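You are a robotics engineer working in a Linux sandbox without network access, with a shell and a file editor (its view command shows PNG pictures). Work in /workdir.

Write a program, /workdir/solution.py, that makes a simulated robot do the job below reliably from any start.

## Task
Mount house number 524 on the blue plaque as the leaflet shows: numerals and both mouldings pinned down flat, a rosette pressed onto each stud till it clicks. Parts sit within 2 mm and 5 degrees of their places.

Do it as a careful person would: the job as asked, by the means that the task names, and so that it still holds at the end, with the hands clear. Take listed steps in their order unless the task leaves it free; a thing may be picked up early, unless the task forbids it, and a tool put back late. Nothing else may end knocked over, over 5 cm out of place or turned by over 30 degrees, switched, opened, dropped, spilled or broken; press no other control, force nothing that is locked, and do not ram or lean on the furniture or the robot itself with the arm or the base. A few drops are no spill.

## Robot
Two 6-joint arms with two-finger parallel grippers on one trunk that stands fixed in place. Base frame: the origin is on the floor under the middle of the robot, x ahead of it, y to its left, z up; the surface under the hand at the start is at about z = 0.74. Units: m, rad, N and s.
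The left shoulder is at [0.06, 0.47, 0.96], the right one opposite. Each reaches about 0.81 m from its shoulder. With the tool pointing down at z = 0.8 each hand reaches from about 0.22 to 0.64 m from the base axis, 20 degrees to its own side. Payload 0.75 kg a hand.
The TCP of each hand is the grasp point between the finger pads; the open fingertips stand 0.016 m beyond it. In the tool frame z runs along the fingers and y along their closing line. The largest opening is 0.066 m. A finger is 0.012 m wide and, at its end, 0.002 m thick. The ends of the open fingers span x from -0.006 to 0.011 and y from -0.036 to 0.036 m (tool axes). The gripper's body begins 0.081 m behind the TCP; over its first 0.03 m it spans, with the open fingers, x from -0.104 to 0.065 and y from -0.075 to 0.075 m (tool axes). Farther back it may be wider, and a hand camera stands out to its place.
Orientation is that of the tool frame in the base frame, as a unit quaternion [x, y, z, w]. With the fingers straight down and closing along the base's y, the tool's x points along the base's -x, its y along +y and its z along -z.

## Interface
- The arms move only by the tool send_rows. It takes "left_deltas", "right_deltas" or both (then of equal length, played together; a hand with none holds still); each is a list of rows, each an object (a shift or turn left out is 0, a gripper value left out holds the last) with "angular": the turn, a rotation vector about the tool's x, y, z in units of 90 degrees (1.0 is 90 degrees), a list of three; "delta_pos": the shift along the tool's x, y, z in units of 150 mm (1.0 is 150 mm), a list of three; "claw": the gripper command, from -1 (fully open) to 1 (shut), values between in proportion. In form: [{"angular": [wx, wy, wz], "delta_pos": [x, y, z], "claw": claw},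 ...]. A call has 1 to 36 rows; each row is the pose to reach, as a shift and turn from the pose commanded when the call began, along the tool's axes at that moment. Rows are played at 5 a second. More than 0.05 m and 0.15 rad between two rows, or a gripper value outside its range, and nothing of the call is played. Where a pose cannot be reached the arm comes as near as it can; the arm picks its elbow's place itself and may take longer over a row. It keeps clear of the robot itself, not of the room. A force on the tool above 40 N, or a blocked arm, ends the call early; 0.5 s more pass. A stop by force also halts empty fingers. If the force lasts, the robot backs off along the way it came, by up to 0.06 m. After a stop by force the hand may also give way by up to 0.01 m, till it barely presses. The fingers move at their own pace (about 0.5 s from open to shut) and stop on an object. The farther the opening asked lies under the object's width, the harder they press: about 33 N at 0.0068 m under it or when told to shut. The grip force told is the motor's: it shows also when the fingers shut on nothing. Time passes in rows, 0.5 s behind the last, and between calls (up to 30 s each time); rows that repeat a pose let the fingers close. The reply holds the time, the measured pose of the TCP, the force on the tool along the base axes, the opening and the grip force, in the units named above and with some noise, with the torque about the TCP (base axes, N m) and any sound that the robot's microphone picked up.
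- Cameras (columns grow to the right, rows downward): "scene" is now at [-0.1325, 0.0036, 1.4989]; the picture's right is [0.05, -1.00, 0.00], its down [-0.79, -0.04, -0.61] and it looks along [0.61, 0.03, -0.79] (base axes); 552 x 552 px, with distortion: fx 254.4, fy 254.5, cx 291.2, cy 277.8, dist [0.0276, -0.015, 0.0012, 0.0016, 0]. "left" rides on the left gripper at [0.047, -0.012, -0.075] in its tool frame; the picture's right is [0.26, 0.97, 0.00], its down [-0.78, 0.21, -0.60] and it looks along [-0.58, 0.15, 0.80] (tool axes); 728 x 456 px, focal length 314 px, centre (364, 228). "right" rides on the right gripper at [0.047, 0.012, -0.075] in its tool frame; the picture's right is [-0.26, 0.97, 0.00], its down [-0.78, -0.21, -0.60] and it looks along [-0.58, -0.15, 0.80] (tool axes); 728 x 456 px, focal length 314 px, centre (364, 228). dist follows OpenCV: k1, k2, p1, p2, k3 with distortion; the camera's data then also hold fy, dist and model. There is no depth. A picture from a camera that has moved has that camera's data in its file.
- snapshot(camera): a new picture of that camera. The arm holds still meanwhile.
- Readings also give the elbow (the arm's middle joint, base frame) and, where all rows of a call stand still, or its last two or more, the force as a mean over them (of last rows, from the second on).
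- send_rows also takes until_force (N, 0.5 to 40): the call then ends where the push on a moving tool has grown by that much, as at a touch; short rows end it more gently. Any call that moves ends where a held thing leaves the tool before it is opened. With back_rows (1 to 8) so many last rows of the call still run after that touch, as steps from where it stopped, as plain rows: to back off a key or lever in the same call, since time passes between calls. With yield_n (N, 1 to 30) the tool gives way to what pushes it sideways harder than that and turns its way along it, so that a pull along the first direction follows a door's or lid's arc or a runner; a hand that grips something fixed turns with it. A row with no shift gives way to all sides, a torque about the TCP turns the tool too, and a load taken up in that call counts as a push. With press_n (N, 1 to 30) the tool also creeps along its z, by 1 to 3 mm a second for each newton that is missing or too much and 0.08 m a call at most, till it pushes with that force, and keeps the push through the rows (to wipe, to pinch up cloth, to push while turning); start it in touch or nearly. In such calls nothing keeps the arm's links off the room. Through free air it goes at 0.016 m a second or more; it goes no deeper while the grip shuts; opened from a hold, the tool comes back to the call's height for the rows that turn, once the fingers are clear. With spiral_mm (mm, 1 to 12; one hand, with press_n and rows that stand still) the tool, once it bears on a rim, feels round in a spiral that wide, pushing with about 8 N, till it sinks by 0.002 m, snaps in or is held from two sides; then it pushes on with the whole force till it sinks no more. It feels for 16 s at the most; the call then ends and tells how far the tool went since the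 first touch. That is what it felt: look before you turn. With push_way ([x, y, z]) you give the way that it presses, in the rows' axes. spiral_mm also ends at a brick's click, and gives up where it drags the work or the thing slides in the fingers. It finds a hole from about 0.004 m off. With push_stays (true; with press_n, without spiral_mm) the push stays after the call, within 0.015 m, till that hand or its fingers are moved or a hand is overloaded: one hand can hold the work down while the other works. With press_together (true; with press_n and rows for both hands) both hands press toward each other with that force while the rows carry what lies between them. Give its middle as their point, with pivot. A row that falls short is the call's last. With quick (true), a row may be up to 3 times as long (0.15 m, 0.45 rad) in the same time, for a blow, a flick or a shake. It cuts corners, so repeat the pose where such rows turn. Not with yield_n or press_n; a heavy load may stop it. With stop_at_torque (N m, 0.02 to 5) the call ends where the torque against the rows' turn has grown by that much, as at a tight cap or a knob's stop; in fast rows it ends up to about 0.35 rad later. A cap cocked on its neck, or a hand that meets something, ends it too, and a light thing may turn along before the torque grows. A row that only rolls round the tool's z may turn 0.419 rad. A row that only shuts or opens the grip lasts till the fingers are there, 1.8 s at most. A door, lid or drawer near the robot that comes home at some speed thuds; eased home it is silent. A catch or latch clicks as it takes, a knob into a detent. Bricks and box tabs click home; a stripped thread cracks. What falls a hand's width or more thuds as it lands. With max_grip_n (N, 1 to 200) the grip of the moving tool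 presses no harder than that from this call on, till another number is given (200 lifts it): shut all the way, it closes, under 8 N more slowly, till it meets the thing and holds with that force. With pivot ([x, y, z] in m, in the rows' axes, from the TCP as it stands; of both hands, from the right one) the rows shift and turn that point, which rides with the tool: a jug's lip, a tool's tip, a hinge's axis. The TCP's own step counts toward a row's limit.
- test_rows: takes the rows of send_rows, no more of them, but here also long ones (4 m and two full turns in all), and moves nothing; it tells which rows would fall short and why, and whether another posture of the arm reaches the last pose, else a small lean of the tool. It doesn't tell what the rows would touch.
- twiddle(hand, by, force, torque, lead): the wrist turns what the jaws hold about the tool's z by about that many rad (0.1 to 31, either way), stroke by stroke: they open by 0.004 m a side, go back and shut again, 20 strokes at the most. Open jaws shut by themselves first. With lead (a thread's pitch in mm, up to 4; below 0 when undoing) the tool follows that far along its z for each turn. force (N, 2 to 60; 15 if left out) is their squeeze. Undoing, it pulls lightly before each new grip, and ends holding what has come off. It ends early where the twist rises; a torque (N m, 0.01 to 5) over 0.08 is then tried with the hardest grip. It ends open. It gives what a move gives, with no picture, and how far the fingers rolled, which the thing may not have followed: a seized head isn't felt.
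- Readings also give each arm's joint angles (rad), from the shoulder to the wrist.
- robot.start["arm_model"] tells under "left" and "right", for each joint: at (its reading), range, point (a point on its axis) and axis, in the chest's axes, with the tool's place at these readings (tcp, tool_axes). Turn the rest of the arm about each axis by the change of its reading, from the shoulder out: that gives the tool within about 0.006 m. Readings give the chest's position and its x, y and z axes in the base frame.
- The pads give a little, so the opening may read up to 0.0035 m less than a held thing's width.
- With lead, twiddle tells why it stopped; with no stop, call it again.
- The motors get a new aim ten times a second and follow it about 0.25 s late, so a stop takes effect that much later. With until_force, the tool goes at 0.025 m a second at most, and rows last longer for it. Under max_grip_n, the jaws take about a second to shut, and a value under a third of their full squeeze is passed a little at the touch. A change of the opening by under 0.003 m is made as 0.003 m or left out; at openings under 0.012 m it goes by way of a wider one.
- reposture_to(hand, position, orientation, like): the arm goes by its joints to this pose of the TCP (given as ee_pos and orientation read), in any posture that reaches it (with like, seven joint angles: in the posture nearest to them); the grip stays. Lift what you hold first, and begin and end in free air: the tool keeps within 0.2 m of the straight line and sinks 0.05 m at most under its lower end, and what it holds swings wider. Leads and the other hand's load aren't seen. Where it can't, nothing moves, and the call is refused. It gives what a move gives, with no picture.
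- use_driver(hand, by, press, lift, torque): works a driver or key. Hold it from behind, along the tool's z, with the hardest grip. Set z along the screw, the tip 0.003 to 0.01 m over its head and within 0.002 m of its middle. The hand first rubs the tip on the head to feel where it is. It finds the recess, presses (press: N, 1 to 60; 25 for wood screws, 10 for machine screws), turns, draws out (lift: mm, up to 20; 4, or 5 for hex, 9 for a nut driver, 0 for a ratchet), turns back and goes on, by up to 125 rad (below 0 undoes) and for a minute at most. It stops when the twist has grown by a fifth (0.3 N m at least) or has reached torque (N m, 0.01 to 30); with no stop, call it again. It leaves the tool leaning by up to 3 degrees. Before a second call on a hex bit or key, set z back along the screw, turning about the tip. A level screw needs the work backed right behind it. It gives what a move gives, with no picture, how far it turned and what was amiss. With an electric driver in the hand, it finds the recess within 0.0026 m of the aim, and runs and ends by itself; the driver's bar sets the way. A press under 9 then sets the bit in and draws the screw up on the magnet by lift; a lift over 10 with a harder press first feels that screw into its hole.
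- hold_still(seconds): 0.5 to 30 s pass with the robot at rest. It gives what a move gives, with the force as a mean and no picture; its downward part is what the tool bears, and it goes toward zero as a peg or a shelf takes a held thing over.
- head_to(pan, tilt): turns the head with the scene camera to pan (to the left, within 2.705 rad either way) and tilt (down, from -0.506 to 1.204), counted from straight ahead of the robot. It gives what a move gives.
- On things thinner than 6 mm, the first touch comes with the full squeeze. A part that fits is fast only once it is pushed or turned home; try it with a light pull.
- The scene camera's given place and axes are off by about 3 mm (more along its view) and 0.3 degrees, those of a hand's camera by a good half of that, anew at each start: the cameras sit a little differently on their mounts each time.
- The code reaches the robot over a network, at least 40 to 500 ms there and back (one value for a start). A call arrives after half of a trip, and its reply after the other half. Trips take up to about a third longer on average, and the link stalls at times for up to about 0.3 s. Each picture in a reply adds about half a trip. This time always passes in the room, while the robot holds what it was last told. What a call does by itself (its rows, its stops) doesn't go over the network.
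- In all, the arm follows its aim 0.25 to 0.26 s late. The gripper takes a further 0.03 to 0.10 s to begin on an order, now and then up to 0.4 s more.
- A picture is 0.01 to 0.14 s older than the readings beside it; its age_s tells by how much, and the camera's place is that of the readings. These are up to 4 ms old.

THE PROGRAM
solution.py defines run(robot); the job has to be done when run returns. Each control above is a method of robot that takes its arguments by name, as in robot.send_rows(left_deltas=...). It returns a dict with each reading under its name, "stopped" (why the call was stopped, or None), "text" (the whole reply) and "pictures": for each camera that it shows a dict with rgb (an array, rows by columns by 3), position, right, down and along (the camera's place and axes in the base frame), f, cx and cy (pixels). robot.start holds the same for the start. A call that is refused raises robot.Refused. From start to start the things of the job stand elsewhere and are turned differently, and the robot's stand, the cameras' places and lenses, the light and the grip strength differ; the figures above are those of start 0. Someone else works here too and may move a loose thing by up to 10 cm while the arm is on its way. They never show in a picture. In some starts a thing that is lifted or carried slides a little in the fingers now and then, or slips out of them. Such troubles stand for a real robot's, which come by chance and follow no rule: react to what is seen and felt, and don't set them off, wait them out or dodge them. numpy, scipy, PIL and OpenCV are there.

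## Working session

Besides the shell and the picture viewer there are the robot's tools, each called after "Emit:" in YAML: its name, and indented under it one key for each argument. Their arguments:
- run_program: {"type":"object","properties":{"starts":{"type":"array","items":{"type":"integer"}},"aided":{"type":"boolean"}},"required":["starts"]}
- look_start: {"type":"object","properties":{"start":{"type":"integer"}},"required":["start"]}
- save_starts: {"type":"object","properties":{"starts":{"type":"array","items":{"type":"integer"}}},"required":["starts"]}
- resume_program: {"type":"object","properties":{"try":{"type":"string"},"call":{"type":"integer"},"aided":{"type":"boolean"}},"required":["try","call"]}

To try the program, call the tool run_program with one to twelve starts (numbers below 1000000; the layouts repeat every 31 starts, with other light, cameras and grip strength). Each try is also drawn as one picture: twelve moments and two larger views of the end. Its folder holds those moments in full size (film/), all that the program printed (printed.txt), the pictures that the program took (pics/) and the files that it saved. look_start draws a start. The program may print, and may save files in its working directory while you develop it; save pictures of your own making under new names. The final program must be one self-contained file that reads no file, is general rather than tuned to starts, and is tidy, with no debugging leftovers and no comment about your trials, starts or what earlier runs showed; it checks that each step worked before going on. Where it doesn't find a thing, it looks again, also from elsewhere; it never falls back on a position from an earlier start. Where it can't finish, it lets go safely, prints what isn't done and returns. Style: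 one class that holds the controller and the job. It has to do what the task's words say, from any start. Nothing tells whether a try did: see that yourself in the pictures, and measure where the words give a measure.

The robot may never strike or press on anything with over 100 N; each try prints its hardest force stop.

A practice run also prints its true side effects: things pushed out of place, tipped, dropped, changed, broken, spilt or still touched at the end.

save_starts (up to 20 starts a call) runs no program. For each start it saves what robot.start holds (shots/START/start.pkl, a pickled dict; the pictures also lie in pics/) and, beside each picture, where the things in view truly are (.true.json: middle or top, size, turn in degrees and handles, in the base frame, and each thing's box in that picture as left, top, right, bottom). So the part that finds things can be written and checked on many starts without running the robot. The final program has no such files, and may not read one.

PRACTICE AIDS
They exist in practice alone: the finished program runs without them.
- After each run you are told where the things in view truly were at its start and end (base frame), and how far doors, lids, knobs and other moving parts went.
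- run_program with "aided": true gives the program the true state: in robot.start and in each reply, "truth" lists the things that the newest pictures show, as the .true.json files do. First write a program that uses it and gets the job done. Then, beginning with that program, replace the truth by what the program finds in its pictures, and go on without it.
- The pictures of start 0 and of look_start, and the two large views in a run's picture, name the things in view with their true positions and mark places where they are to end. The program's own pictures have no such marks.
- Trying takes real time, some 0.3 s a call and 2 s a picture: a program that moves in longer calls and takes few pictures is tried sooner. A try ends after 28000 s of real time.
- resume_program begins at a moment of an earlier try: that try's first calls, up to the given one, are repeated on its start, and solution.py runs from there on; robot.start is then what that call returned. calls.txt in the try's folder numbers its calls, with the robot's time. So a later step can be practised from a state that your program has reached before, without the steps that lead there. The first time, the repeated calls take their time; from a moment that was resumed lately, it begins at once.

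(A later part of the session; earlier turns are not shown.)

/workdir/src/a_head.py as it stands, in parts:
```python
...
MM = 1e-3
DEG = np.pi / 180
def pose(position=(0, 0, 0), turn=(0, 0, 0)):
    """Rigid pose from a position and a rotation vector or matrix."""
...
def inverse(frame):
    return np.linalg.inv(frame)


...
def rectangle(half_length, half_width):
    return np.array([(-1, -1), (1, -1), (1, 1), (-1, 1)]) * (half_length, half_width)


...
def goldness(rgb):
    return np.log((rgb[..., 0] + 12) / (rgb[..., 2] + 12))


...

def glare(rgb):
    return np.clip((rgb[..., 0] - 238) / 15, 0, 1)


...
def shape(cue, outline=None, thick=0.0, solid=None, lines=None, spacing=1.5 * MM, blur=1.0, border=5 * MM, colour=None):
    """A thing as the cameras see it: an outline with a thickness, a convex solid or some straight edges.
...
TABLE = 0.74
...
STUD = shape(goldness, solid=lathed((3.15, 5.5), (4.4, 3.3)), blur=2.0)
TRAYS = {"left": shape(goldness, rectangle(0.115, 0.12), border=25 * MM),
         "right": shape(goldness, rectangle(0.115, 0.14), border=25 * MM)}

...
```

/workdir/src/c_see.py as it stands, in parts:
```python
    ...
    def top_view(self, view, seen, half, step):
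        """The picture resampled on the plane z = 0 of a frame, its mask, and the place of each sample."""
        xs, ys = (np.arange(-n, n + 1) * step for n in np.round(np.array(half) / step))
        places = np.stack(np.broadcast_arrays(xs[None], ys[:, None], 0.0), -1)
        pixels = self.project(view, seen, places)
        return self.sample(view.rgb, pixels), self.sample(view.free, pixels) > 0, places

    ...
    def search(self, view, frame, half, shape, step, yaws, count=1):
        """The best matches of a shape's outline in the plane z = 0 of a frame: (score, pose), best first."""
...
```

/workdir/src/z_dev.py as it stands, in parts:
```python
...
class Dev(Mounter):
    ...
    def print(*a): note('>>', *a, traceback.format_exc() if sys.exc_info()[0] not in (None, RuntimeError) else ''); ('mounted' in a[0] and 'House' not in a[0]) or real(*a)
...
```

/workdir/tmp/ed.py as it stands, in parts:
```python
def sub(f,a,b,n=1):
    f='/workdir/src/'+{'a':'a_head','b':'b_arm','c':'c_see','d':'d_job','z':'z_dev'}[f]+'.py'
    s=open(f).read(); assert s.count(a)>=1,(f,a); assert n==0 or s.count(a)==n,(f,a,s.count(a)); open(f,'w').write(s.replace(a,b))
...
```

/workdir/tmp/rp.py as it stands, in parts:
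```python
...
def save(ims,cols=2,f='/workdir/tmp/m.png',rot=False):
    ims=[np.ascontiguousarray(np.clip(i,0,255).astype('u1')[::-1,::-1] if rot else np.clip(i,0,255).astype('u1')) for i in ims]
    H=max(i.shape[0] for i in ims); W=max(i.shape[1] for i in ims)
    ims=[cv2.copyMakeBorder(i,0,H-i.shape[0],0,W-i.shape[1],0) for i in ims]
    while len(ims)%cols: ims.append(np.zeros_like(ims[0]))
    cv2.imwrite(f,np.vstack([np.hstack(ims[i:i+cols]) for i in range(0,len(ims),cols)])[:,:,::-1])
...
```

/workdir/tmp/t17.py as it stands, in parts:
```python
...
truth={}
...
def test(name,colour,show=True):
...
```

```bash
cd /workdir; sed -n 401,800p src/d_job.py; cat tmp/t17.py; cat tmp/t16.py
```

```text
    def crowding(part, holding, held_width):
        """For each grip on a part, a cost that grows as its hand nears the one that holds the part; infinite if they touch."""
        def balls(tool, opening):
            fingers = [(FINGER_BALLS + (0, opening / 2, 0, 0)) * (1, side, 1, 1) for side in (1, -1)]
            middles, radii = np.hsplit(np.vstack([*fingers, PALM_BALLS]), [3])
            return carry(tool, middles), radii

        theirs, their_radii = balls(holding, held_width + 5 * MM)
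        others = [balls(grip, width + part.margins[1]) for grip, width in zip(part.grips, part.widths)]
        room = np.array([(np.linalg.norm(ours[:, None] - theirs, axis=2) - radii - their_radii.T).min()
                         for ours, radii in others])
        return np.where(part.from_above & (room > 0), np.exp(1 - room / (5 * MM)), np.inf)

    def plan_handover(self, giver, step):
        """The pose in which a held part is best offered to the other hand, and the number of that hand's grip on it."""
        part, holding = step.part, inverse(giver.load.held)
        cost = self.placing_strain(step, self.plaque()[None], part.grips)[0].min(1) + 1.5 * ~part.usual
        cost += self.crowding(part, holding, giver.load.width)
        numbers = np.flatnonzero(np.isfinite(cost))
        turns = np.array([pose(turn=turn) for turn in Rotation.random(3000, random_state=step.setbacks).as_matrix()])
        offers = np.vstack([pose((x, y, z)) @ turns for x in (0.34, 0.42) for y in (-0.06, 0, 0.06) for z in (0.89, 0.96)])
        body = carry(offers, part.body[[part.body[:, 0].argmin(), part.body[:, 0].argmax()]])
        clear = np.all(body[..., ::2] > (0.28, CRUISE + 0.03), (1, 2))
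        giving = np.where(clear, self.strain_aloft(giver, offers @ holding), np.inf)
        keep = np.argsort(giving)[:2500]
        tools = offers[keep, None] @ part.grips[numbers]
        total = giving[keep, None] + cost[numbers] + self.strain_aloft(step.arm, tools)
        for best in np.argsort(total, axis=None)[:min(np.isfinite(total).sum(), 200)]:
            offer, number = offers[keep[best // len(numbers)]], numbers[best % len(numbers)]
            if all(self.posture(arm, offer @ tool @ pose((0, 0, -back))) is not None
                   for arm, tool in ((giver, holding), (step.arm, part.grips[number])) for back in (-0.02, STAND_OFF + 0.01)):
                return offer, number
        raise RuntimeError("the hands cannot meet round the part")

    def free_spot(self, arm, part):
        """A pose in which an arm can lay the part that it holds on the bare table."""
        grid = np.meshgrid(np.arange(0.3, 0.6, 0.03), np.arange(-0.6, 0.6, 0.03), part.rest - 4 * MM, np.arange(0, 360, 30) * DEG)
        spots = flat(*(axis.ravel() for axis in grid))
        room = self.clearance_map(carry(self.plaque(), RIM)[:, :2])(carry(spots, part.body)).min(1)
        return spots[np.argmin(self.strain(arm, spots @ inverse(arm.load.held)) + 100 * np.maximum(0.04 - room, 0))]

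    def hand_over(self, giver, step):
        """Passes a part to the other hand, which takes it by its face and so can set it in."""
        part, taker = step.part, step.arm
        for _ in range(3):
            stroke = self.plan_stroke(step, giver.load.origin, np.zeros(part.from_above.sum()))
            if stroke is None:
                break
            self.drag(*stroke)
        offer, choice = self.plan_handover(giver, step)
        grip = part.grips[choice]
        for arm in (giver, taker):
            self.park(arm)
        giver.aloft = True
        self.glide(giver, offer @ inverse(giver.load.held))
        self.check_load(self.look(giver.hand))
        frame, spread, seen = self.true_tool(giver) @ giver.load.held, doubt(6, 1.5), False
        taker.aloft = True
        self.glide(taker, frame @ grip @ pose((0, 0, -STAND_OFF)))
        for back in (0.04, 0.022, 0):
            view = self.look(taker.hand)
            starts = [frame] + [pose(shift) @ frame for shift in np.r_[np.eye(3), -np.eye(3)] * 6 * MM if not seen]
            found = max((self.refine(view, part, start, spread) for start in starts), key=lambda found: found.support)
            if found.support > 0.5:
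                frame, spread, seen = found.frame, found.spread, True
            if not (seen or back):
                raise RuntimeError("the offered part cannot be made out")
            self.glide(taker, frame @ grip @ pose((0, 0, -back)), 0.008, ease=True, opening=part.widths[choice] + part.margins[1])
        self.take_hold(taker, part, frame, choice)
        taker.load.origin = self.free_spot(taker, part)
        opening, giver.load = giver.load.width + 10 * MM, None
        self.set_fingers(giver, opening)
        self.park(giver)
        self.check_load(self.look(taker.hand))

    # ------------------------------------------------------------------ setting a part in

    def holding_at(self, arm, seat, height, offset=(0, 0), yaw=0.0):
        """The tool's pose that has its load so high above a seat on the plaque."""
        return self.plaque() @ seat @ flat(*offset, height, yaw) @ inverse(arm.load.held)

    def pin_heights(self, seat, part, frame):
        """How far the pins of a part at a pose stand above where they are when it is seated."""
        return (carry(inverse(self.plaque() @ seat) @ frame, part.pins) - part.pins)[:, 2]

    def load_height(self, arm, seat):
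        return self.pin_heights(seat, arm.load.part, self.true_tool(arm) @ arm.load.held)

    def watch(self, arm, seat=None):
        """Measures the load in the fingers and the plaque under it; tells whether the plaque was seen."""
        view = self.look(arm.hand)
        self.check_load(view)
        seen = self.sight_plaque(view)
        if seen and seat is not None and arm.load.part is MOULDING and self.load_height(arm, seat).mean() > 6.5 * MM:
            self.measure_standing(view)
        return seen

    def lower(self, arm, seat, offset, *aims):
        """Lowers the load to one height over its seat after the other, till it stands on something; returns its height."""
        for aim in aims:
            self.creep(arm, self.holding_at(arm, seat, aim, offset), learn=False)
            height = self.load_height(arm, seat).mean()
            if height > aim + 3 * MM:
                break
        return height

    def wiggle(self, arm, seat, offset, height):
        """Turns and shifts a part that stands on its pins to and fro under a light push, so that they find their holes."""
        pins = arm.load.part.pins
        line = (pins[1] - pins[0])[:2]
        phases = np.linspace(0, 1, 25)[1:]
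        self.move(arm, *[self.holding_at(arm, seat, height, offset + 2 * MM * np.sin(2 * np.pi * phase) * unit(line),
                                         5 * MM / np.linalg.norm(line) * np.sin(6 * np.pi * phase)) for phase in phases], force=5)

    def measure_standing(self, view):
        """Only one end of a held moulding shows. Standing on both pins it is level, which tells how far it has slid."""
        load = view.arm.load
        frame = self.true_tool(view.arm, view.q) @ load.held
        level = raised(frame @ pose(turn=(0, frame[2, 0], 0)), FACE - load.part.pins[0, 2] - frame[2, 3])
        found = self.refine(view, load.part, level, doubt((8, 0.5, 0.2), (0.3, 0.05, 0.4)))
        if found.support > 0.6 and found.sides[:2].max() >= 2:
            load.taken = load.held = view.arm.mount @ found.seen

    def slip_on(self, arm, seat, offset):
        """Lowers a rosette over its stud; tells whether it went on or stayed standing on the stud's head."""
        for aim in (4 * MM, 1.5 * MM):
            self.creep(arm, self.holding_at(arm, seat, aim, offset), learn=False)
            place = (inverse(self.plaque() @ seat) @ self.true_tool(arm) @ arm.load.held)[:3, 3]
            if place[2] < 3.5 * MM:
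                break
            if place[2] > 5 * MM and np.linalg.norm(place[:2] - offset) > 1.9 * MM:
                return False
        self.follow(arm, [self.joints(arm)], force=5)
        return self.load_height(arm, seat).max() < 4.3 * MM

    def pin_in(self, arm, seat, offset):
        """Lowers a part's pins into their holes, feeling round if it stands on them; tells whether they went in."""
        height = self.lower(arm, seat, offset, 8.5 * MM, 4 * MM, -2 * MM)
        if height > 2.5 * MM:
            self.wiggle(arm, seat, offset, height)
            self.lower(arm, seat, offset, 4 * MM, -2 * MM)
        self.loosen_plaque(1.5 * MM, 0.4 * DEG)
        self.watch(arm, seat)
        return self.load_height(arm, seat).max() < 4.5 * MM

    def engage(self, arm, seat):
        """Brings the load from above its seat into it, with a new aim for each attempt."""
        part = arm.load.part
        for offset in FEELERS:
            self.move(arm, self.holding_at(arm, seat, part.entry + 0.016), stride=0.004, ease=True, learn=True)
            self.creep(arm, self.holding_at(arm, seat, part.entry + 5 * MM, offset))
            self.watch(arm)
            self.snapped = False
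            if (self.slip_on if part.snaps else self.pin_in)(arm, seat, offset):
                return
            self.move(arm, raised(self.true_tool(arm), 0.02), stride=0.004, ease=True)
            self.loosen_plaque(1.5 * MM, 0.4 * DEG)
            self.watch(arm)
        raise RuntimeError("the part did not find its place")

    def place(self, arm, step):
        """Carries the load to its place, sets it in and lets go."""
        for attempt in range(3):
            strain = self.placing_strain(step, self.plaque()[None], inverse(arm.load.held)[None])[0, 0]
            seat = step.seat @ flat(0, 0, 0, step.part.turns[strain.argmin()])
            if self.posture(arm, self.holding_at(arm, seat, 0)) is None:
                self.put_down(arm, step)
                raise RuntimeError("its place is out of reach")
            self.travel(arm, self.holding_at(arm, seat, 0.048))
            before = self.plaque()
            if self.watch(arm) or attempt == 2:
                break
            self.find_plaque(arm)
            if np.linalg.norm((self.plaque() - before)[:2, 3]) < 4 * MM:
                self.travel(arm, self.holding_at(arm, seat, 0.048))
                break
        self.engage(arm, seat)
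        step.last_seen = carry(self.plaque(), step.seat[:3, 3])
        self.let_go(arm)

    def let_go(self, arm):
        self.relax(arm)
        opening, arm.load = arm.load.width + arm.load.part.margins[1], None
        self.set_fingers(arm, opening)
        self.loosen_plaque(2 * MM, 0.5 * DEG)
        self.rise(arm)

    def put_down(self, arm, step):
        """Sets the load back where it was taken."""
        goal = arm.load.origin @ inverse(arm.load.held)
        self.travel(arm, raised(goal, 0.028))
        self.creep(arm, raised(goal, 0.014))
        self.creep(arm, raised(goal, 0.002), learn=False)
        self.note_fall(step, arm.load.origin[:3, 3])
        self.let_go(arm)

    def press(self, arm, step):
        """Presses a rosette that sits on its stud with the shut fingertips till it snaps."""
        def at(height):
            return self.poking(arm, carry(self.plaque(), step.seat[:3, 3]) + (0, 0, height))

        self.travel(arm, at(0.045))
        self.sight_plaque(self.look(arm.hand))
        self.move(arm, at(0.014), stride=0.004, ease=True, learn=True, opening=0)
        self.creep(arm, at(2 * MM), learn=False)
        for force in (11, 14, 17):
            if not self.snapped:
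                self.follow(arm, [self.joints(arm)], force=force)
        self.relax(arm)
        self.loosen_plaque(2 * MM, 0.5 * DEG)
        self.rise(arm)

    def judge(self, view, step):
        """A step's part at its place in a view (None if it does not show there), and whether it is seated."""
        part, seat = step.part, self.plaque() @ step.seat
        fit = self.recognise if step.fallen and part is MOULDING else self.refine
        found = fit(view, part, seat, doubt((0.7, 0.7, 3), part.rocking))
        if found.support < 0.65 or found.count < 30:
            return None, False
        spots = part.pins * (1, 1, 0)
        misses = carry(inverse(seat) @ found.frame, spots) - spots
        return found, np.all(np.abs(misses) < np.array([2.0, 2.0, 2.0 if part.snaps else 3.0]) * MM)

    def inspect(self, arm, step):
        """Judges a step's place from close by, looking again from elsewhere unless the part is plainly seated."""
        found = None
        for height in (0.07, 0.1, 0.085):
            points = carry(self.plaque() @ step.seat, step.part.body[::2])
            around = carry(self.plaque(), np.vstack([RINGS, RIM]))
            worth = np.r_[np.full(len(points), 3 / len(points)), np.full(len(around), 1 / len(around))]
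            yaws = heading(self.true_tool(arm) @ FINGERS_DOWN) + np.array([-30, 0, 30]) * DEG * (1 + 2 * (height > 0.07))
            self.travel(arm, self.vantage(arm, np.vstack([points, around]), worth, height, yaws))
            view = self.look(arm.hand)
            if not self.sight_plaque(self.without(view, (inverse(view.camera) @ self.plaque() @ step.seat, step.part.body))):
                self.find_plaque(arm)
                continue
            view.camera = self.true_tool(arm, view.q) @ arm.mount
            found, seated = self.judge(view, step)
            if seated or (found and height > 0.07):
                return found, seated
        return found, False

    # ------------------------------------------------------------------ the job

    def fetch(self, step):
        """Finds a step's part, draws the plaque within reach if need be, and takes the part; returns the arm that has it."""
        found, step.found = step.found, None
        for leeway in (0.02, 0.03, 0.05, 0.08):
            found = found or self.locate(step)
            if found.support > 0.9:
                step.last_seen = found.frame[:3, 3]
            for _ in range(5):
                taker, picking = self.choose_arms(step, self.levelled(found.frame))
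                stroke = self.plan_stroke(step, self.levelled(found.frame), picking)
                if stroke is None:
                    break
                riding = inverse(self.plaque()) @ found.frame if self.is_on_plaque(found.frame) else None
                self.drag(*stroke)
                found.frame = found.frame if riding is None else self.plaque() @ riding
            for arm in (step.arm, taker):
                self.calibrate(arm)
            found = self.pick(taker, step, found, leeway)
            if taker.load:
                return taker
        raise RuntimeError("the part does not lie still")

    def note_fall(self, step, place):
        """From now on, this part and its like are looked for near a place and in any attitude."""
        for like in self.steps:
            if like.part is step.part:
                like.fallen, like.last_seen = True, place

    def recover(self, step):
        """After a failed check: frees and lifts the hands, and lays down a part that has failed to go in again and again."""
        busy = [arm for arm in self.arms.values() if arm.load or not arm.parked]
        for arm in busy:
            if arm.load and self.gap(arm) < arm.load.width / 2:
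                arm.load = None
                self.note_fall(step, self.true_tool(arm)[:3, 3])
            self.relax(arm)
            if not arm.load and self.gap(arm) < FULL_OPEN - 0.005:
                self.set_fingers(arm, self.gap(arm) + 0.012)
        self.loosen_plaque(3 * MM, 1 * DEG)
        for arm in sorted(busy, key=lambda arm: arm.load is not None):
            self.rise(arm)
            if arm.load:
                arm.load.setbacks += 1
                if arm.load.setbacks >= 2:
                    self.put_down(arm, step)

    def mount(self, step):
        """Does one step of the leaflet and checks it, beginning anew when something fails."""
        troubled = False
        for step.setbacks in range(12):
            try:
                if troubled:
                    troubled = False
                    self.recover(step)
                holder = next((arm for arm in self.arms.values() if arm.load), None) or self.fetch(step)
                arm = step.arm = holder if holder.load.from_above else self.partner(holder)
                if arm is not holder:
                    self.hand_over(holder, step)
                self.place(arm, step)
                if step.part.snaps and not self.snapped:
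                    self.press(arm, step)
                clicked = self.snapped
                step.found, seated = self.inspect(arm, step)
                if seated or (step.part.snaps and clicked and step.found):
                    step.done = True
                    print(f"{step.name}: mounted")
                    return
                print(f"{step.name}: not seated; trying again")
                step.fallen |= step.found is None
            except self.troubles as trouble:
                print(f"{step.name}: {trouble}; trying again")
                troubled = True
        raise RuntimeError(f"the {step.name} could not be mounted")

    def next_step(self):
        """The leaflet's next step, or None. Of like parts, whose order is free, it is the one farthest from the arm."""
        waiting = [step for step in self.steps if not step.done]
        return max((step for step in waiting if step.part is waiting[0].part), default=None,
                   key=lambda step: self.distance(step.arm, self.plaque() @ step.seat))

    def review(self):
        """Looks the finished plaque over, and marks as not done what has come loose since it was mounted."""
        arm = self.steps[-1].arm
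        view = self.view_plaque(arm, self.plaque(), 0.12)
        seen = self.sight_plaque(view)
        for step in [step for step in self.steps if not (seen and self.judge(view, step)[1])]:
            step.found, seated = self.inspect(arm, step)
            step.done = seated or bool(step.part.snaps and step.found)
            if step.done and not seated:
                self.snapped = False
                self.press(step.arm, step)

    def finish(self, step):
        """Lays down what is still held and takes both hands away."""
        for arm in self.arms.values():
            try:
                self.recover(step)
                if arm.load:
                    self.put_down(arm, step)
                self.park(arm)
            except self.troubles as trouble:
                print(f"The {arm.hand} hand could not be cleared: {trouble}")

    def work(self):
        step = self.steps[0]
        try:
            for arm in self.arms.values():
                self.calibrate_mount(arm)
            self.calibrate(self.arms["left"], self.survey())
            for _ in range(3):
                while self.next_step():
                    step = self.next_step()
                    self.mount(step)
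                self.review()
                if not self.next_step():
                    break
        except self.troubles as trouble:
            print(f"Stopped: {trouble}")
        self.finish(step)
        missing = [step.name for step in self.steps if not step.done]
        print("Not done: " + ", ".join(missing) if missing else "House number 524 is mounted.")


def run(robot):
    Mounter(robot).work()
from rp import *
import os
def pic(f):
    p=json.load(open(f[:-3]+'json')); p['rgb']=cv2.imread(f)[:,:,::-1].copy(); return p
class M(Mounter):
    def __init__(s): s.arms={}
m=M()
truth={}
for f in glob.glob('/workdir/shots/*/pics/*.true.json'):
    s=int(f.split('/')[3]); j=json.load(open(f)); j=j if isinstance(j,list) else j.get('things',j)
    for t in j:
        if t['name'] in('numeral tray','trim tray'): truth[s%31,'left' if t['name'][0]=='n' else 'right']=(np.array(t['centre'][:2]),t['yaw'])
views=[]
for d in sorted(glob.glob('/workdir/runs/0[23][0-9]_start*')):
    if int(os.path.basename(d)[:3])<25: continue
    fs=sorted(glob.glob(d+'/pics/*_scene.png'),key=lambda f:int(os.path.basename(f).split('_')[0])); s=int(d.split('start')[1])
    for f in fs[1:3]: views.append((os.path.basename(d),s,m.make_view('scene',pic(f))))
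def test(name,colour,show=True):
    out=[]
    for d,s,v in views:
        for hand,y in (('left',.47),('right',-.47)):
            sh=shape(colour,TRAYS[hand].outline,border=25*MM)
            ms=m.search(v,pose((0.52,0.75*y,TABLE+0.012)),(0.3,0.3),sh,5*MM,np.arange(0,180,5)*DEG,3)
            t=truth.get((s%31,hand))
            if t is None: continue
            e=[np.linalg.norm(f[:2,3]-t[0]) for _,f in ms]
            good=max([a for (a,_),x in zip(ms,e) if x<0.04],default=0); bad=max([a for (a,_),x in zip(ms,e) if x>=0.04],default=0)
            out.append((hand=='right',good,bad,e[0]))
            if show and good-bad<0.1: print('  ',d,hand,round(good,2),round(bad,2),[mm(f)[[0,1,5]] for _,f in ms[:2]])
    o=np.array(out)
    for h in (0,1):
        k=o[o[:,0]==h]; print(name,'LR'[h],len(k),'good min/med',k[:,1].min().round(2),np.median(k[:,1]).round(2),'bad max',k[:,2].max().round(2),'margin min',(k[:,1]-k[:,2]).min().round(2),'err95/max mm',(np.percentile(k[:,3],[95,100])/MM).round(0))
if __name__=='__main__':
    print(len(truth),len(views))
    test('old',goldness)
from rp import *
def pic(f):
    p=json.load(open(f[:-3]+'json')); p['rgb']=cv2.imread(f)[:,:,::-1].copy(); return p
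class M(Mounter):
    def __init__(s): s.arms={}
m=M(); d='/workdir/runs/039_start65/pics/'
v=m.make_view('scene',pic(d+'006_scene.png')); im=canvas(v)
for hand,y in (('left',.47),('right',-.47)):
    ms=m.search(v,pose((0.52,0.75*y,TABLE+0.012)),(0.3,0.3),TRAYS[hand],5*MM,np.arange(0,180,5)*DEG,2)
    print(hand,[(round(s,2),mm(f)[[0,1,5]]) for s,f in ms]); draw(m,v,inverse(v.camera)@ms[0][1],TRAYS[hand],im)
ims=[cv2.resize(im[150:400,70:470],(728,456))]+[cv2.imread(d+f+'_left.png')[::-1,::-1,::-1] for f in ('087','098','107','111','123')]
save(ims,2)
```

```bash
cd /workdir/tmp; cat rp.py; cat ed.py; python3 t16.py; ls ../runs | tail -30; ls ../shots
```

```text
"""offline access to a run: log, pictures, views"""
import sys, glob, pickle, json, time, os
sys.path.insert(0,'/workdir')
from main import *
np.set_printoptions(suppress=True,linewidth=200,legacy='1.25')
def mm(T): return np.r_[twist(T)[:3] / MM, twist(T)[3:] / DEG].round(2)
class Run:
    def __init__(s,n,start="*"):
        s.dir=glob.glob(f'/workdir/runs/{n:03d}_start{start}')[0]; s.log=pickle.load(open(s.dir+'/log.pkl','rb'))
        s.files={}
        fs=sorted(glob.glob(s.dir+'/pics/*.png'),key=lambda f:int(os.path.basename(f).split('_')[0])); per={c:[f for f in fs if f.endswith(c+'.png')] for c in('left','right','scene')}
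        for i,e in enumerate(s.log):
            for c in (e[2].get('pictures') or {}):
                s.files[i,c]=per[c].pop(0)
    def reply(s,i):
        r=dict(s.log[i][2])
        if r.get('pictures'): r['pictures']={c:dict(p,rgb=cv2.imread(s.files[i,c])[:,:,::-1].copy()) for c,p in r['pictures'].items()}
        return r
    def mounter(s,cls=Mounter):
        m=cls(SimpleNamespace(start=s.reply(0),Refused=KeyError))
        for a in m.arms.values(): m.calibrate_mount(a)
        return m
    def restore(s,m,i):
        st=s.log[i][3]; m.state=st['state'].copy(); m.spread=st['spread'].copy(); m.trays=dict(st['trays'])
        for x,d in zip(m.steps,st['done']): x.done=d
        for h,a in m.arms.items():
            a.command=st['arms'][h]['command']; l=st['arms'][h]['load']
            a.load=l and SimpleNamespace(part=m.steps[st['step']].part,**l)
    def view(s,m,i,restore=True):
        j=i
        while 'left_ee_pos' not in s.log[j][2]: j-=1
        if restore: s.restore(m,i)
        m.now=s.log[j][2]; (c,p),=s.reply(i)['pictures'].items()
        return m.make_view(c,p)
    def snaps(s): return [i for i,e in enumerate(s.log) if e[0]=='snapshot']
def canvas(view,k=1): return cv2.resize(view.rgb.astype('u1'),None,fx=k,fy=k,interpolation=cv2.INTER_CUBIC)
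def draw(m,view,seen,sh,im=None,col=(255,0,0),k=1):
    if im is None: im=canvas(view,k)
    P,u,n=m.silhouette(view,seen,sh)
    for a,b in zip(u,n):
        if np.abs(a).max()<2000:
            a=(a+.5)*k-.5; cv2.line(im,tuple((a*16).astype(int)),tuple(((a+b*3)*16).astype(int)),col,1,shift=4)
    return im
def dots(im,u,col=(0,255,0),k=1,r=2):
    for a in u:
        if np.abs(a).max()<2000: cv2.circle(im,tuple((((a+.5)*k-.5)*16).astype(int)),r*16,col,1,shift=4)
    return im
def crop(view,u,h=40,k=5):
    """enlarged crop and a function that maps pixels into it"""
    u=np.round(u).astype(int); M=np.array([[k,0,-(u[0]-h)*k+(k-1)/2],[0,k,-(u[1]-h)*k+(k-1)/2]],float)
    return cv2.warpAffine(view.rgb.astype('u1'),M,(2*h*k,2*h*k),flags=cv2.INTER_CUBIC),lambda p:p@M[:,:2].T+M[:,2]
def save(ims,cols=2,f='/workdir/tmp/m.png',rot=False):
    ims=[np.ascontiguousarray(np.clip(i,0,255).astype('u1')[::-1,::-1] if rot else np.clip(i,0,255).astype('u1')) for i in ims]
    H=max(i.shape[0] for i in ims); W=max(i.shape[1] for i in ims)
    ims=[cv2.copyMakeBorder(i,0,H-i.shape[0],0,W-i.shape[1],0) for i in ims]
    while len(ims)%cols: ims.append(np.zeros_like(ims[0]))
    cv2.imwrite(f,np.vstack([np.hstack(ims[i:i+cols]) for i in range(0,len(ims),cols)])[:,:,::-1])
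def scatter(x,y,c=None,title='',xl=None,yl=None,W=380,H=260,xt=None):
    im=np.full((H,W,3),255,'u1'); xl=xl or (x.min()-1e-9,x.max()+1e-9); yl=yl or (y.min()-1e-9,y.max()+1e-9)
    X=lambda v:int(30+(v-xl[0])/(xl[1]-xl[0])*(W-40)); Y=lambda v:int(H-18-(v-yl[0])/(yl[1]-yl[0])*(H-36))
    def ticks(l):
        s=10**np.floor(np.log10((l[1]-l[0])/4)); s*=[1,2,5,10][np.searchsorted([1.5,3.5,7.5],(l[1]-l[0])/5/s)]; return [(t,f'{t:g}') for t in np.round(np.arange(np.ceil(l[0]/s),l[1]/s+.01)*s,6)]
    for t,s in xt or ticks(xl): cv2.line(im,(X(t),18),(X(t),H-18),(215,)*3); cv2.putText(im,s,(X(t)-8,H-5),0,.35,(0,0,0))
    for t,s in ticks(yl): cv2.line(im,(30,Y(t)),(W-10,Y(t)),(215,)*3); cv2.putText(im,s,(0,Y(t)+4),0,.35,(0,0,0))
    c=np.zeros(len(x)) if c is None else (c-np.min(c))/max(np.ptp(c),1e-9)
    for a,b,k in zip(x,y,c): cv2.circle(im,(X(a),Y(b)),2,(int(255*k),60,int(255*(1-k))),-1)
    cv2.putText(im,title,(40,12),0,.45,(0,0,0)); return im
def sub(f,a,b,n=1):
    f='/workdir/src/'+{'a':'a_head','b':'b_arm','c':'c_see','d':'d_job','z':'z_dev'}[f]+'.py'
    s=open(f).read(); assert s.count(a)>=1,(f,a); assert n==0 or s.count(a)==n,(f,a,s.count(a)); open(f,'w').write(s.replace(a,b))
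def func(f,name,new):
    """replace a method (or add new text in its place)"""
    import re
    f='/workdir/src/'+{'a':'a_head','b':'b_arm','c':'c_see','d':'d_job','z':'z_dev'}[f]+'.py'
    s=open(f).read(); m=re.search(r'(    @staticmethod\n)?    def '+name+r'\(.*?(?=\n    (def |@|# ---)|\n\ndef |\Z)',s,re.S); assert m,name
    open(f,'w').write(s[:m.start()]+(new.strip('\n')+'\n' if new.strip() else '')+s[m.end()+(0 if new.strip() else 1):])
left [(0.59, array([310. , 147.5,  90. ])), (0.59, array([550. , 432.5,  95. ]))]
right [(0.73, array([ 580. , -287.5,   95. ])), (0.54, array([ 520. , -577.5,   10. ]))]
036_start25
036_start29
036_start7
037_start48
037_start49
037_start50
037_start51
037_start52
037_start53
037_start54
037_start55
037_start56
037_start57
037_start58
037_start59
038_start12
038_start20
038_start3
039_start60
039_start61
039_start62
039_start63
039_start64
039_start65
039_start66
039_start67
039_start68
039_start69
039_start70
039_start71
0
1
10
11
12
13
14
15
16
17
18
19
2
20
21
22
23
24
25
26
27
28
29
3
30
31
32
33
34
35
36
37
38
39
4
5
6
7
8
9
```

View /workdir/tmp/m.png

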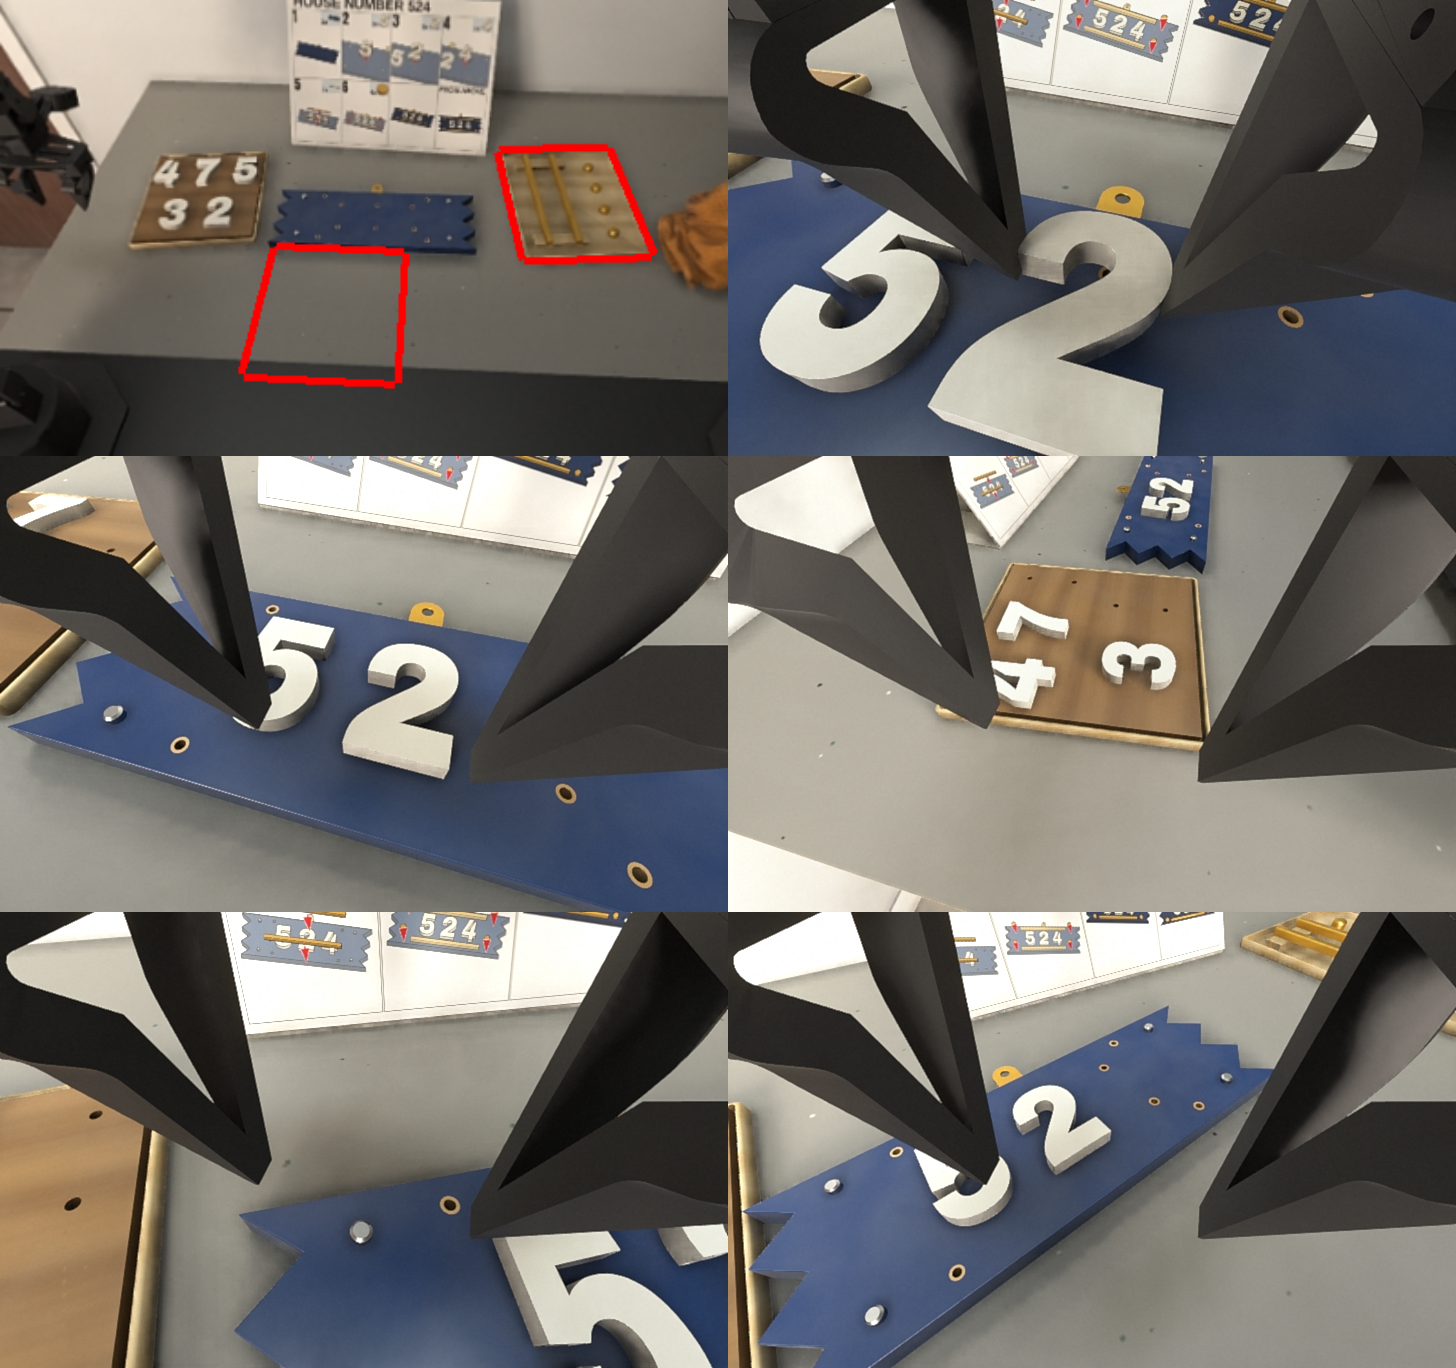

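```bash
cd /workdir/tmp; cat > t18.py <<'EOF'
from t17 import *
truth[3,'left']=(np.array([0.559,0.429]),0)
print(len(truth),len(views), sorted(set(range(31))-{k[0] for k in truth if k[1]=='left'}), sorted(set(range(31))-{k[0] for k in truth if k[1]=='right'}))
def mk(lo,hi,k):
    def f(rgb):
        g=goldness(rgb); med=np.median(g)
        g=np.clip(g-med,lo,hi)
        return ndimage.grey_closing(g,k) if k else g
    return f
if __name__=='__main__':
    for lo,hi,k in ((0.05,0.35,0),(0.05,0.35,9),(0.1,0.3,9),(0.1,0.3,5)):
        test(f'{lo} {hi} {k}',mk(lo,hi,k),show=False)
EOF
time python3 t18.py
```

```text
51 88 [2, 5, 7, 9, 11, 15, 18, 24, 27, 30] [26]
0.05 0.35 0 L 62 good min/med 0.5 0.6 bad max 0.53 margin min 0.04 err95/max mm [14. 18.]
0.05 0.35 0 R 85 good min/med 0.76 0.87 bad max 0.58 margin min 0.21 err95/max mm [14. 18.]
0.05 0.35 9 L 62 good min/med 0.77 0.86 bad max 0.53 margin min 0.24 err95/max mm [14. 18.]
0.05 0.35 9 R 85 good min/med 0.73 0.85 bad max 0.58 margin min 0.17 err95/max mm [14. 18.]
0.1 0.3 9 L 62 good min/med 0.71 0.81 bad max 0.51 margin min 0.21 err95/max mm [14. 18.]
0.1 0.3 9 R 85 good min/med 0.67 0.79 bad max 0.54 margin min 0.14 err95/max mm [14. 18.]
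0.1 0.3 5 L 62 good min/med 0.56 0.61 bad max 0.5 margin min 0.06 err95/max mm [14. 18.]
0.1 0.3 5 R 85 good min/med 0.69 0.82 bad max 0.54 margin min 0.16 err95/max mm [14. 18.]
real	0m50.095s
user	0m48.919s
sys	0m0.903s
```

```bash
cd /workdir/tmp; cat > t19.py <<'EOF'
from t18 import *
f=mk(0.05,0.35,9)
rows=[];ims=[]
for d,s,v in views:
    for hand,y in (('left',.47),('right',-.47)):
        sh=shape(f,TRAYS[hand].outline,border=25*MM); mid=pose((0.52,0.75*y,TABLE+0.012))
        ms=m.search(v,mid,(0.3,0.3),sh,5*MM,np.arange(0,180,5)*DEG,3)
        far=[(a,fr) for a,fr in ms[1:] if np.linalg.norm((fr-ms[0][1])[:2,3])>0.04]
        rgb,free,_=m.top_view(v,inverse(v.camera)@mid,(0.3,0.3),5*MM)
        rows.append((ms[0][0]-far[0][0],d,hand,round(ms[0][0],2),mm(ms[0][1])[[0,1,5]],round(far[0][0],2),mm(far[0][1])[[0,1,5]],round(float(np.median(goldness(rgb))),2),rgb,f(rgb)))
rows.sort(key=lambda r:r[0])
for r in rows[:12]:
    print(r[1:8]); ims+= [cv2.resize(r[8],None,fx=1.5,fy=1.5),cv2.resize(np.dstack([(r[9]-0.05)/0.3*255]*3),None,fx=1.5,fy=1.5)]
save(ims,8)
for h in ('left','right'):
    a=np.array([r[4] for r in rows if r[2]==h]); print(h,a.min(0),a.max(0)); print(np.percentile([r[7] for r in rows if r[2]==h],[0,50,100]))
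EOF
python3 t19.py | tail -16
```

```text
('030_start6', 'right', 0.73, array([ 590. , -332.5,   85. ]), 0.56, array([ 505. , -627.5,    5. ]), 0.01)
('030_start17', 'left', 0.77, array([510. , 257.5,  70. ]), 0.53, array([540. , 632.5,  90. ]), 0.02)
('029_start17', 'left', 0.8, array([510. , 257.5,  65. ]), 0.53, array([540. , 632.5,  90. ]), 0.02)
('032_start17', 'left', 0.8, array([510. , 257.5,  65. ]), 0.53, array([540. , 632.5,  90. ]), 0.02)
('030_start17', 'left', 0.8, array([510. , 257.5,  65. ]), 0.53, array([540. , 632.5,  90. ]), 0.02)
('036_start7', 'right', 0.88, array([ 525. , -297.5,  100. ]), 0.58, array([ 505. , -617.5,   15. ]), -0.03)
('026_start7', 'right', 0.88, array([ 525. , -297.5,  100. ]), 0.58, array([ 505. , -617.5,   15. ]), -0.03)
('039_start69', 'right', 0.88, array([ 525. , -302.5,  100. ]), 0.58, array([ 505. , -617.5,   15. ]), 0.11)
('030_start15', 'right', 0.8, array([ 575. , -272.5,   90. ]), 0.49, array([ 510. , -572.5,   15. ]), 0.08)
('039_start68', 'right', 0.87, array([ 585. , -322.5,   85. ]), 0.56, array([ 500. , -627.5,    5. ]), 0.04)
('037_start55', 'right', 0.84, array([ 590. , -352.5,   80. ]), 0.53, array([ 485. , -622.5,   30. ]), 0.0)
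('034_start46', 'right', 0.85, array([ 585. , -277.5,   90. ]), 0.54, array([ 500. , -577.5,   30. ]), 0.04)
left [500.  257.5  65. ] [605.  462.5 115. ]
[-0.05  0.04  0.31]
right [ 525.  -442.5   80. ] [ 630.  -237.5  105. ]
[-0.05  0.04  0.31]
```

View /workdir/tmp/m.png

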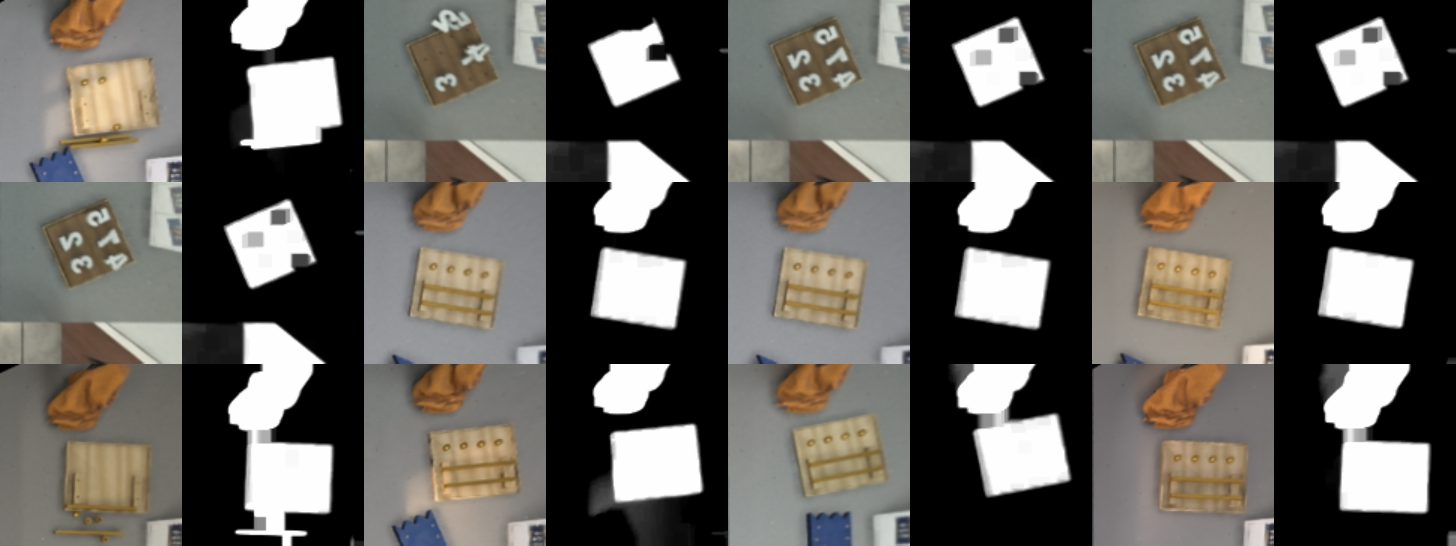

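```bash
cd /workdir/tmp; python3 - <<'EOF'
from ed import *
sub('a','''def glare(rgb):''','''def woodiness(rgb):
    """How much warmer a colour is than the table, which fills most of the picture. It closes over what lies in a tray."""
    gold = goldness(rgb)
    return ndimage.grey_closing(np.clip(gold - np.median(gold), 0.05, 0.35), 9)


def glare(rgb):''')
sub('a','shape(goldness, rectangle(0.115, 0.12)','shape(woodiness, rectangle(0.115, 0.12)')
sub('a','shape(goldness, rectangle(0.115, 0.14)','shape(woodiness, rectangle(0.115, 0.14)')
EOF
cd ..; ./mk.sh; grep -l plan_stroke tmp/*.py; cat shots/0/pics/000_scene.true.json | head -c 1500; cat src/z_dev.py | head -100; cat runs/039_start62/printed.txt | head -30
```

```text
tmp/e5.py
{"time_s": 0.0, "things": [{"name": "blue house plaque", "centre": [0.549, 0.036, 0.752], "size": [0.38, 0.154, 0.024], "yaw": 90.0, "tilt": 0, "foot_top_z": [0.74, 0.764], "box": [242, 240, 342, 272]}, {"name": "numeral five", "centre": [0.551, 0.316, 0.755], "size": [0.047, 0.068, 0.02], "yaw": -99.0, "tilt": 0, "foot_top_z": [0.745, 0.765], "box": [214, 246, 229, 261]}, {"name": "numeral two", "centre": [0.448, 0.369, 0.755], "size": [0.047, 0.068, 0.02], "yaw": -99.0, "tilt": 0, "foot_top_z": [0.745, 0.765], "box": [191, 265, 210, 281]}, {"name": "numeral four", "centre": [0.575, 0.47, 0.755], "size": [0.047, 0.068, 0.02], "yaw": -99.0, "tilt": 0, "foot_top_z": [0.745, 0.765], "box": [177, 240, 192, 254]}, {"name": "gold moulding", "centre": [0.567, -0.276, 0.755], "size": [0.23, 0.012, 0.02], "yaw": 9.0, "tilt": 0, "foot_top_z": [0.745, 0.765], "box": [362, 234, 383, 279]}, {"name": "gold moulding", "centre": [0.575, -0.331, 0.755], "size": [0.23, 0.012, 0.02], "yaw": 9.0, "tilt": 0, "foot_top_z": [0.745, 0.765], "box": [376, 232, 399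, 277]}, {"name": "gold rosette", "centre": [0.5, -0.418, 0.75], "size": [0.02, 0.02, 0.012], "yaw": 99.0, "tilt": 0, "foot_top_z": [0.744, 0.756], "box": [409, 268, 416, 273]}, {"name": "gold rosette", "centre": [0.558, -0.409, 0.75], "size": [0.02, 0.02, 0.012], "yaw": 99.0, "tilt": 0, "foot_top_z": [0.744, 0.756], "box": [404, 256, 409, 262]}, {"name": "gold rosette", "centre": [0.615, -0.4, 0.75], "size": [0.02, 0.02, 0.012], "yaw": 99.0
# ---- development harness
import pickle, traceback, sys, time
np.set_printoptions(suppress=True, linewidth=220, legacy='1.25')
class Proxy:
    def __init__(s, robot):
        s.r = robot; s.start = robot.start; s.Refused = robot.Refused; s.log = [('start', {}, s.strip(robot.start), None)]; s.m = None; s.truth = robot.start.get('truth')
    def strip(s, r):
        r = dict(r)
        if r.get('pictures'): r['pictures'] = {c: {k: v for k, v in p.items() if k != 'rgb'} for c, p in r['pictures'].items()}
        return r
    def __getattr__(s, name):
        def call(**kw):
            m = s.m
            st = m and dict(state=m.state.copy(), spread=m.spread.copy(), done=[x.done for x in m.steps], trays=dict(m.trays), step=getattr(m, 'cur', None),
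                            arms={h: dict(command=a.command.copy(), play=a.play.copy(), bias=a.bias.copy(), load=a.load and {k: v for k, v in vars(a.load).items() if k != 'part'}) for h, a in m.arms.items()})
            r = getattr(s.r, name)(**kw)
            if r.get('truth'): s.truth = r['truth']
            s.log.append((name, kw, s.strip(r), st))
            ex = [l for l in r.get('text', '').split('\n') if l.startswith(('heard', 'stopped'))]
            if ex: note('!!', ex)
            return r
        return call
LOG = []; P = None
def note(*a): LOG.append(f'{len(P.log) - 1:4d} ' + ' '.join(str(x) for x in a))
def mm(T): return np.r_[twist(T)[:3] / MM, twist(T)[3:] / DEG].round(1)
def brief(f): return f and f'sup {f.support:.2f} n {f.count} sides {f.sides} {mm(f.frame)}'
class Dev(Mounter):
    def mount(m, step):
        m.cur = [x is step for x in m.steps].index(True); note('=====', step.name, 't', m.now['t']); return super().mount(step)
    def survey(m):
        f = super().survey(); note('survey', mm(f)[[0, 1, 5]], {h: mm(t)[[0, 1, 5]] for h, t in m.trays.items()}); return f
    def measure_plaque(m, v):
        f = super().measure_plaque(v); note('  plaque', v.arm.hand[0], f and f'rings {(f.evidence - f.count) // 20} sup {f.support:.2f} n {f.count} d {mm(inverse(f.guess) @ f.seen)} at {mm(f.frame)[[0, 1, 5]]}'); return f
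    def spot(m, *a):
        f = super().spot(*a); note('  spot', brief(f)); return f
    def refine(m, view, part, frame, spread, *a):
        f = super().refine(view, part, frame, spread, *a)
        if sys._getframe(1).f_code.co_name in ('pick', 'judge', 'hand_over'): note('  refine', sys._getframe(1).f_code.co_name, brief(f), 'd', mm(inverse(frame) @ f.frame))
        if sys._getframe(2).f_code.co_name == 'hand_over': note('  offered', f'{f.support:.2f}', f.count, 'd', mm(inverse(m.true_tool(m.partner(view.arm)) @ m.partner(view.arm).load.held) @ f.frame))
        m.lastfit = f; m.fits = getattr(m, "fits", [])[-40:] + [f]; return f
    def recognise(m, *a, **k):
        m.fits = []; f = super().recognise(*a, **k)
        if sys._getframe(1).f_code.co_name != 'spot': note('  recognise', brief(f), 'tilt', round(np.arccos(f.frame[2, 2]) / DEG), [(round(np.arccos(x.frame[2, 2]) / DEG), round(x.support, 2), round(x.rank, 2)) for x in m.fits if hasattr(x, 'rank')])
        return f
    def drag(m, arm, stud, shift):
        note('drag', arm.hand, stud[:2], shift[:2].round(3), 'expect', mm(m.dragged(m.plaque()[None], stud[None], shift[None])[0])[[0, 1, 5]]); super().drag(arm, stud, shift)
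    def choose_grip(m, arm, step, lying):
        i = super().choose_grip(arm, step, lying); g = step.part.grips[i]; note('grip', arm.hand, i, 'placer', step.arm.hand, 'lean', round(np.arccos(-g[2, 2]) / DEG), 'tilt', round(np.arccos(lying[2, 2]) / DEG), 'strain', m.strain(arm, lying @ g).round(2), m.placing_strain(step, m.plaque()[None], g[None]).min().round(2)); return i
    def take_hold(m, arm, part, frame, i):
        m.g = part.grips[i]; note('  hold', arm.hand, 'err', mm(pose(-TIP) @ inverse(frame @ m.g) @ m.true_tool(arm) @ pose(TIP)))
        try: super().take_hold(arm, part, frame, i)
        finally: note('  gap', m.gap(arm), 'F', m.now[arm.hand + '_contact_force'])
    def plan_handover(m, giver, step):
        o, i = super().plan_handover(giver, step); note('handover', giver.hand, 'offer', mm(o), 'grip', i, 'q', m.posture(giver, o @ inverse(giver.load.held)).round(2), m.posture(step.arm, o @ step.part.grips[i]).round(2)); return o, i
    def glide(m, arm, goal, *a, **k):
        super().glide(arm, goal, *a, **k); note('    glide', arm.hand[0], 'err', mm(pose(-TIP) @ inverse(goal) @ m.true_tool(arm) @ pose(TIP)), 'F', m.now[arm.hand + '_contact_force'])
    def check_load(m, v):
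        m.fits = []; super().check_load(v); l = v.arm.load; f = next((f for f in m.fits if np.allclose(v.arm.mount @ f.seen, l.held)), None); note('  load', f and f'sup {f.support:.2f} {f.sides}', mm(pose(-TIP) @ l.held @ m.g @ pose(TIP)), 'gap', m.gap(v.arm))
    def creep(m, arm, goal, learn=True):
        super().creep(arm, goal, learn); T = m.true_tool(arm)
        if arm.load and getattr(m, 'seat', None) is not None: note('    creep aim', mm(inverse(m.plaque() @ m.seat) @ goal @ arm.load.held)[:3], 'at', mm(inverse(m.plaque() @ m.seat) @ T @ arm.load.held), 'F', m.push(arm))
        else: note('    creep err', ((carry(T, TIP) - carry(goal, TIP)) / MM).round(1), 'F', m.push(arm))
    def engage(m, arm, seat):
        m.seat = seat
        try: super().engage(arm, seat)
        finally: m.seat = None
    def wiggle(m, arm, seat, *a):
        super().wiggle(arm, seat, *a); note('    wiggle at', mm(inverse(m.plaque() @ seat) @ m.true_tool(arm) @ arm.load.held), 'F', m.push(arm))
    def press(m, *a):
        note('press'); super().press(*a)
    def follow(m, arm, path, **k):
        super().follow(arm, path, **k)
        if k.get('force', 0) and len(path) == 1: note('    bear', k['force'], 'F', m.now[arm.hand + '_contact_force'], 'at', mm(inverse(m.plaque() @ m.steps[m.cur].seat) @ m.true_tool(arm) @ (arm.load.held if arm.load else pose(TIP)))[:3])
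    def measure_standing(m, v):
        super().measure_standing(v); note('  standing', f'sup {m.lastfit.support:.2f} {m.lastfit.sides}', mm(pose(-TIP) @ v.arm.load.held @ m.g @ pose(TIP)))
    def review(m): note('===== review t', m.now['t']); super().review()
    def sink_to(m, arm, goal):
        e = lambda: ((carry(m.true_tool(arm), TIP) - carry(goal, TIP)) / MM).round(1); a = e(); super().sink_to(arm, goal); note('    sink', a, e())
    def get_in_step(m, arm): note('in step', arm.hand, arm.in_step); super().get_in_step(arm)
    def put_down(m, *a): note('put down'); super().put_down(*a)
    def recover(m, step): note('recover'); super().recover(step)
def run(robot):
    global P, print
    P = Proxy(robot); m = globals().get('Ex', Dev)(P); P.m = m; real = print
    def print(*a): note('>>', *a, traceback.format_exc() if sys.exc_info()[0] not in (None, RuntimeError) else ''); ('mounted' in a[0] and 'House' not in a[0]) or real(*a)
    try: m.work()
    except Exception: real(traceback.format_exc()); note(traceback.format_exc())
    open('notes.txt', 'w').write('\n'.join(LOG) + '\n'); pickle.dump(P.log, open('log.pkl', 'wb'))
numeral 5: mounted
numeral 2: stopped in row 10 (left hand): the held thing left the tool; the commanded pose is now the measured one; trying again
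numeral 2: mounted
numeral 4: stopped in row 11 (left hand): the held thing left the tool; the commanded pose is now the measured one; trying again
numeral 4: out of reach; trying again
numeral 4: stopped in row 7 (left hand): the held thing left the tool; the commanded pose is now the measured one; trying again
numeral 4: mounted
lower moulding: mounted
upper moulding: mounted
lower right rosette: mounted
upper right rosette: mounted
lower left rosette: mounted
upper left rosette: no grip reaches both the part and its place; trying again
upper left rosette: no grip reaches both the part and its place; trying again
upper left rosette: no grip reaches both the part and its place; trying again
upper left rosette: no grip reaches both the part and its place; trying again
upper left rosette: no grip reaches both the part and its place; trying again
upper left rosette: no grip reaches both the part and its place; trying again
upper left rosette: no grip reaches both the part and its place; trying again
upper left rosette: no grip reaches both the part and its place; trying again
upper left rosette: no grip reaches both the part and its place; trying again
upper left rosette: no grip reaches both the part and its place; trying again
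upper left rosette: no grip reaches both the part and its place; trying again
upper left rosette: no grip reaches both the part and its place; trying again
Stopped: the upper left rosette could not be mounted
Not done: upper left rosette
```

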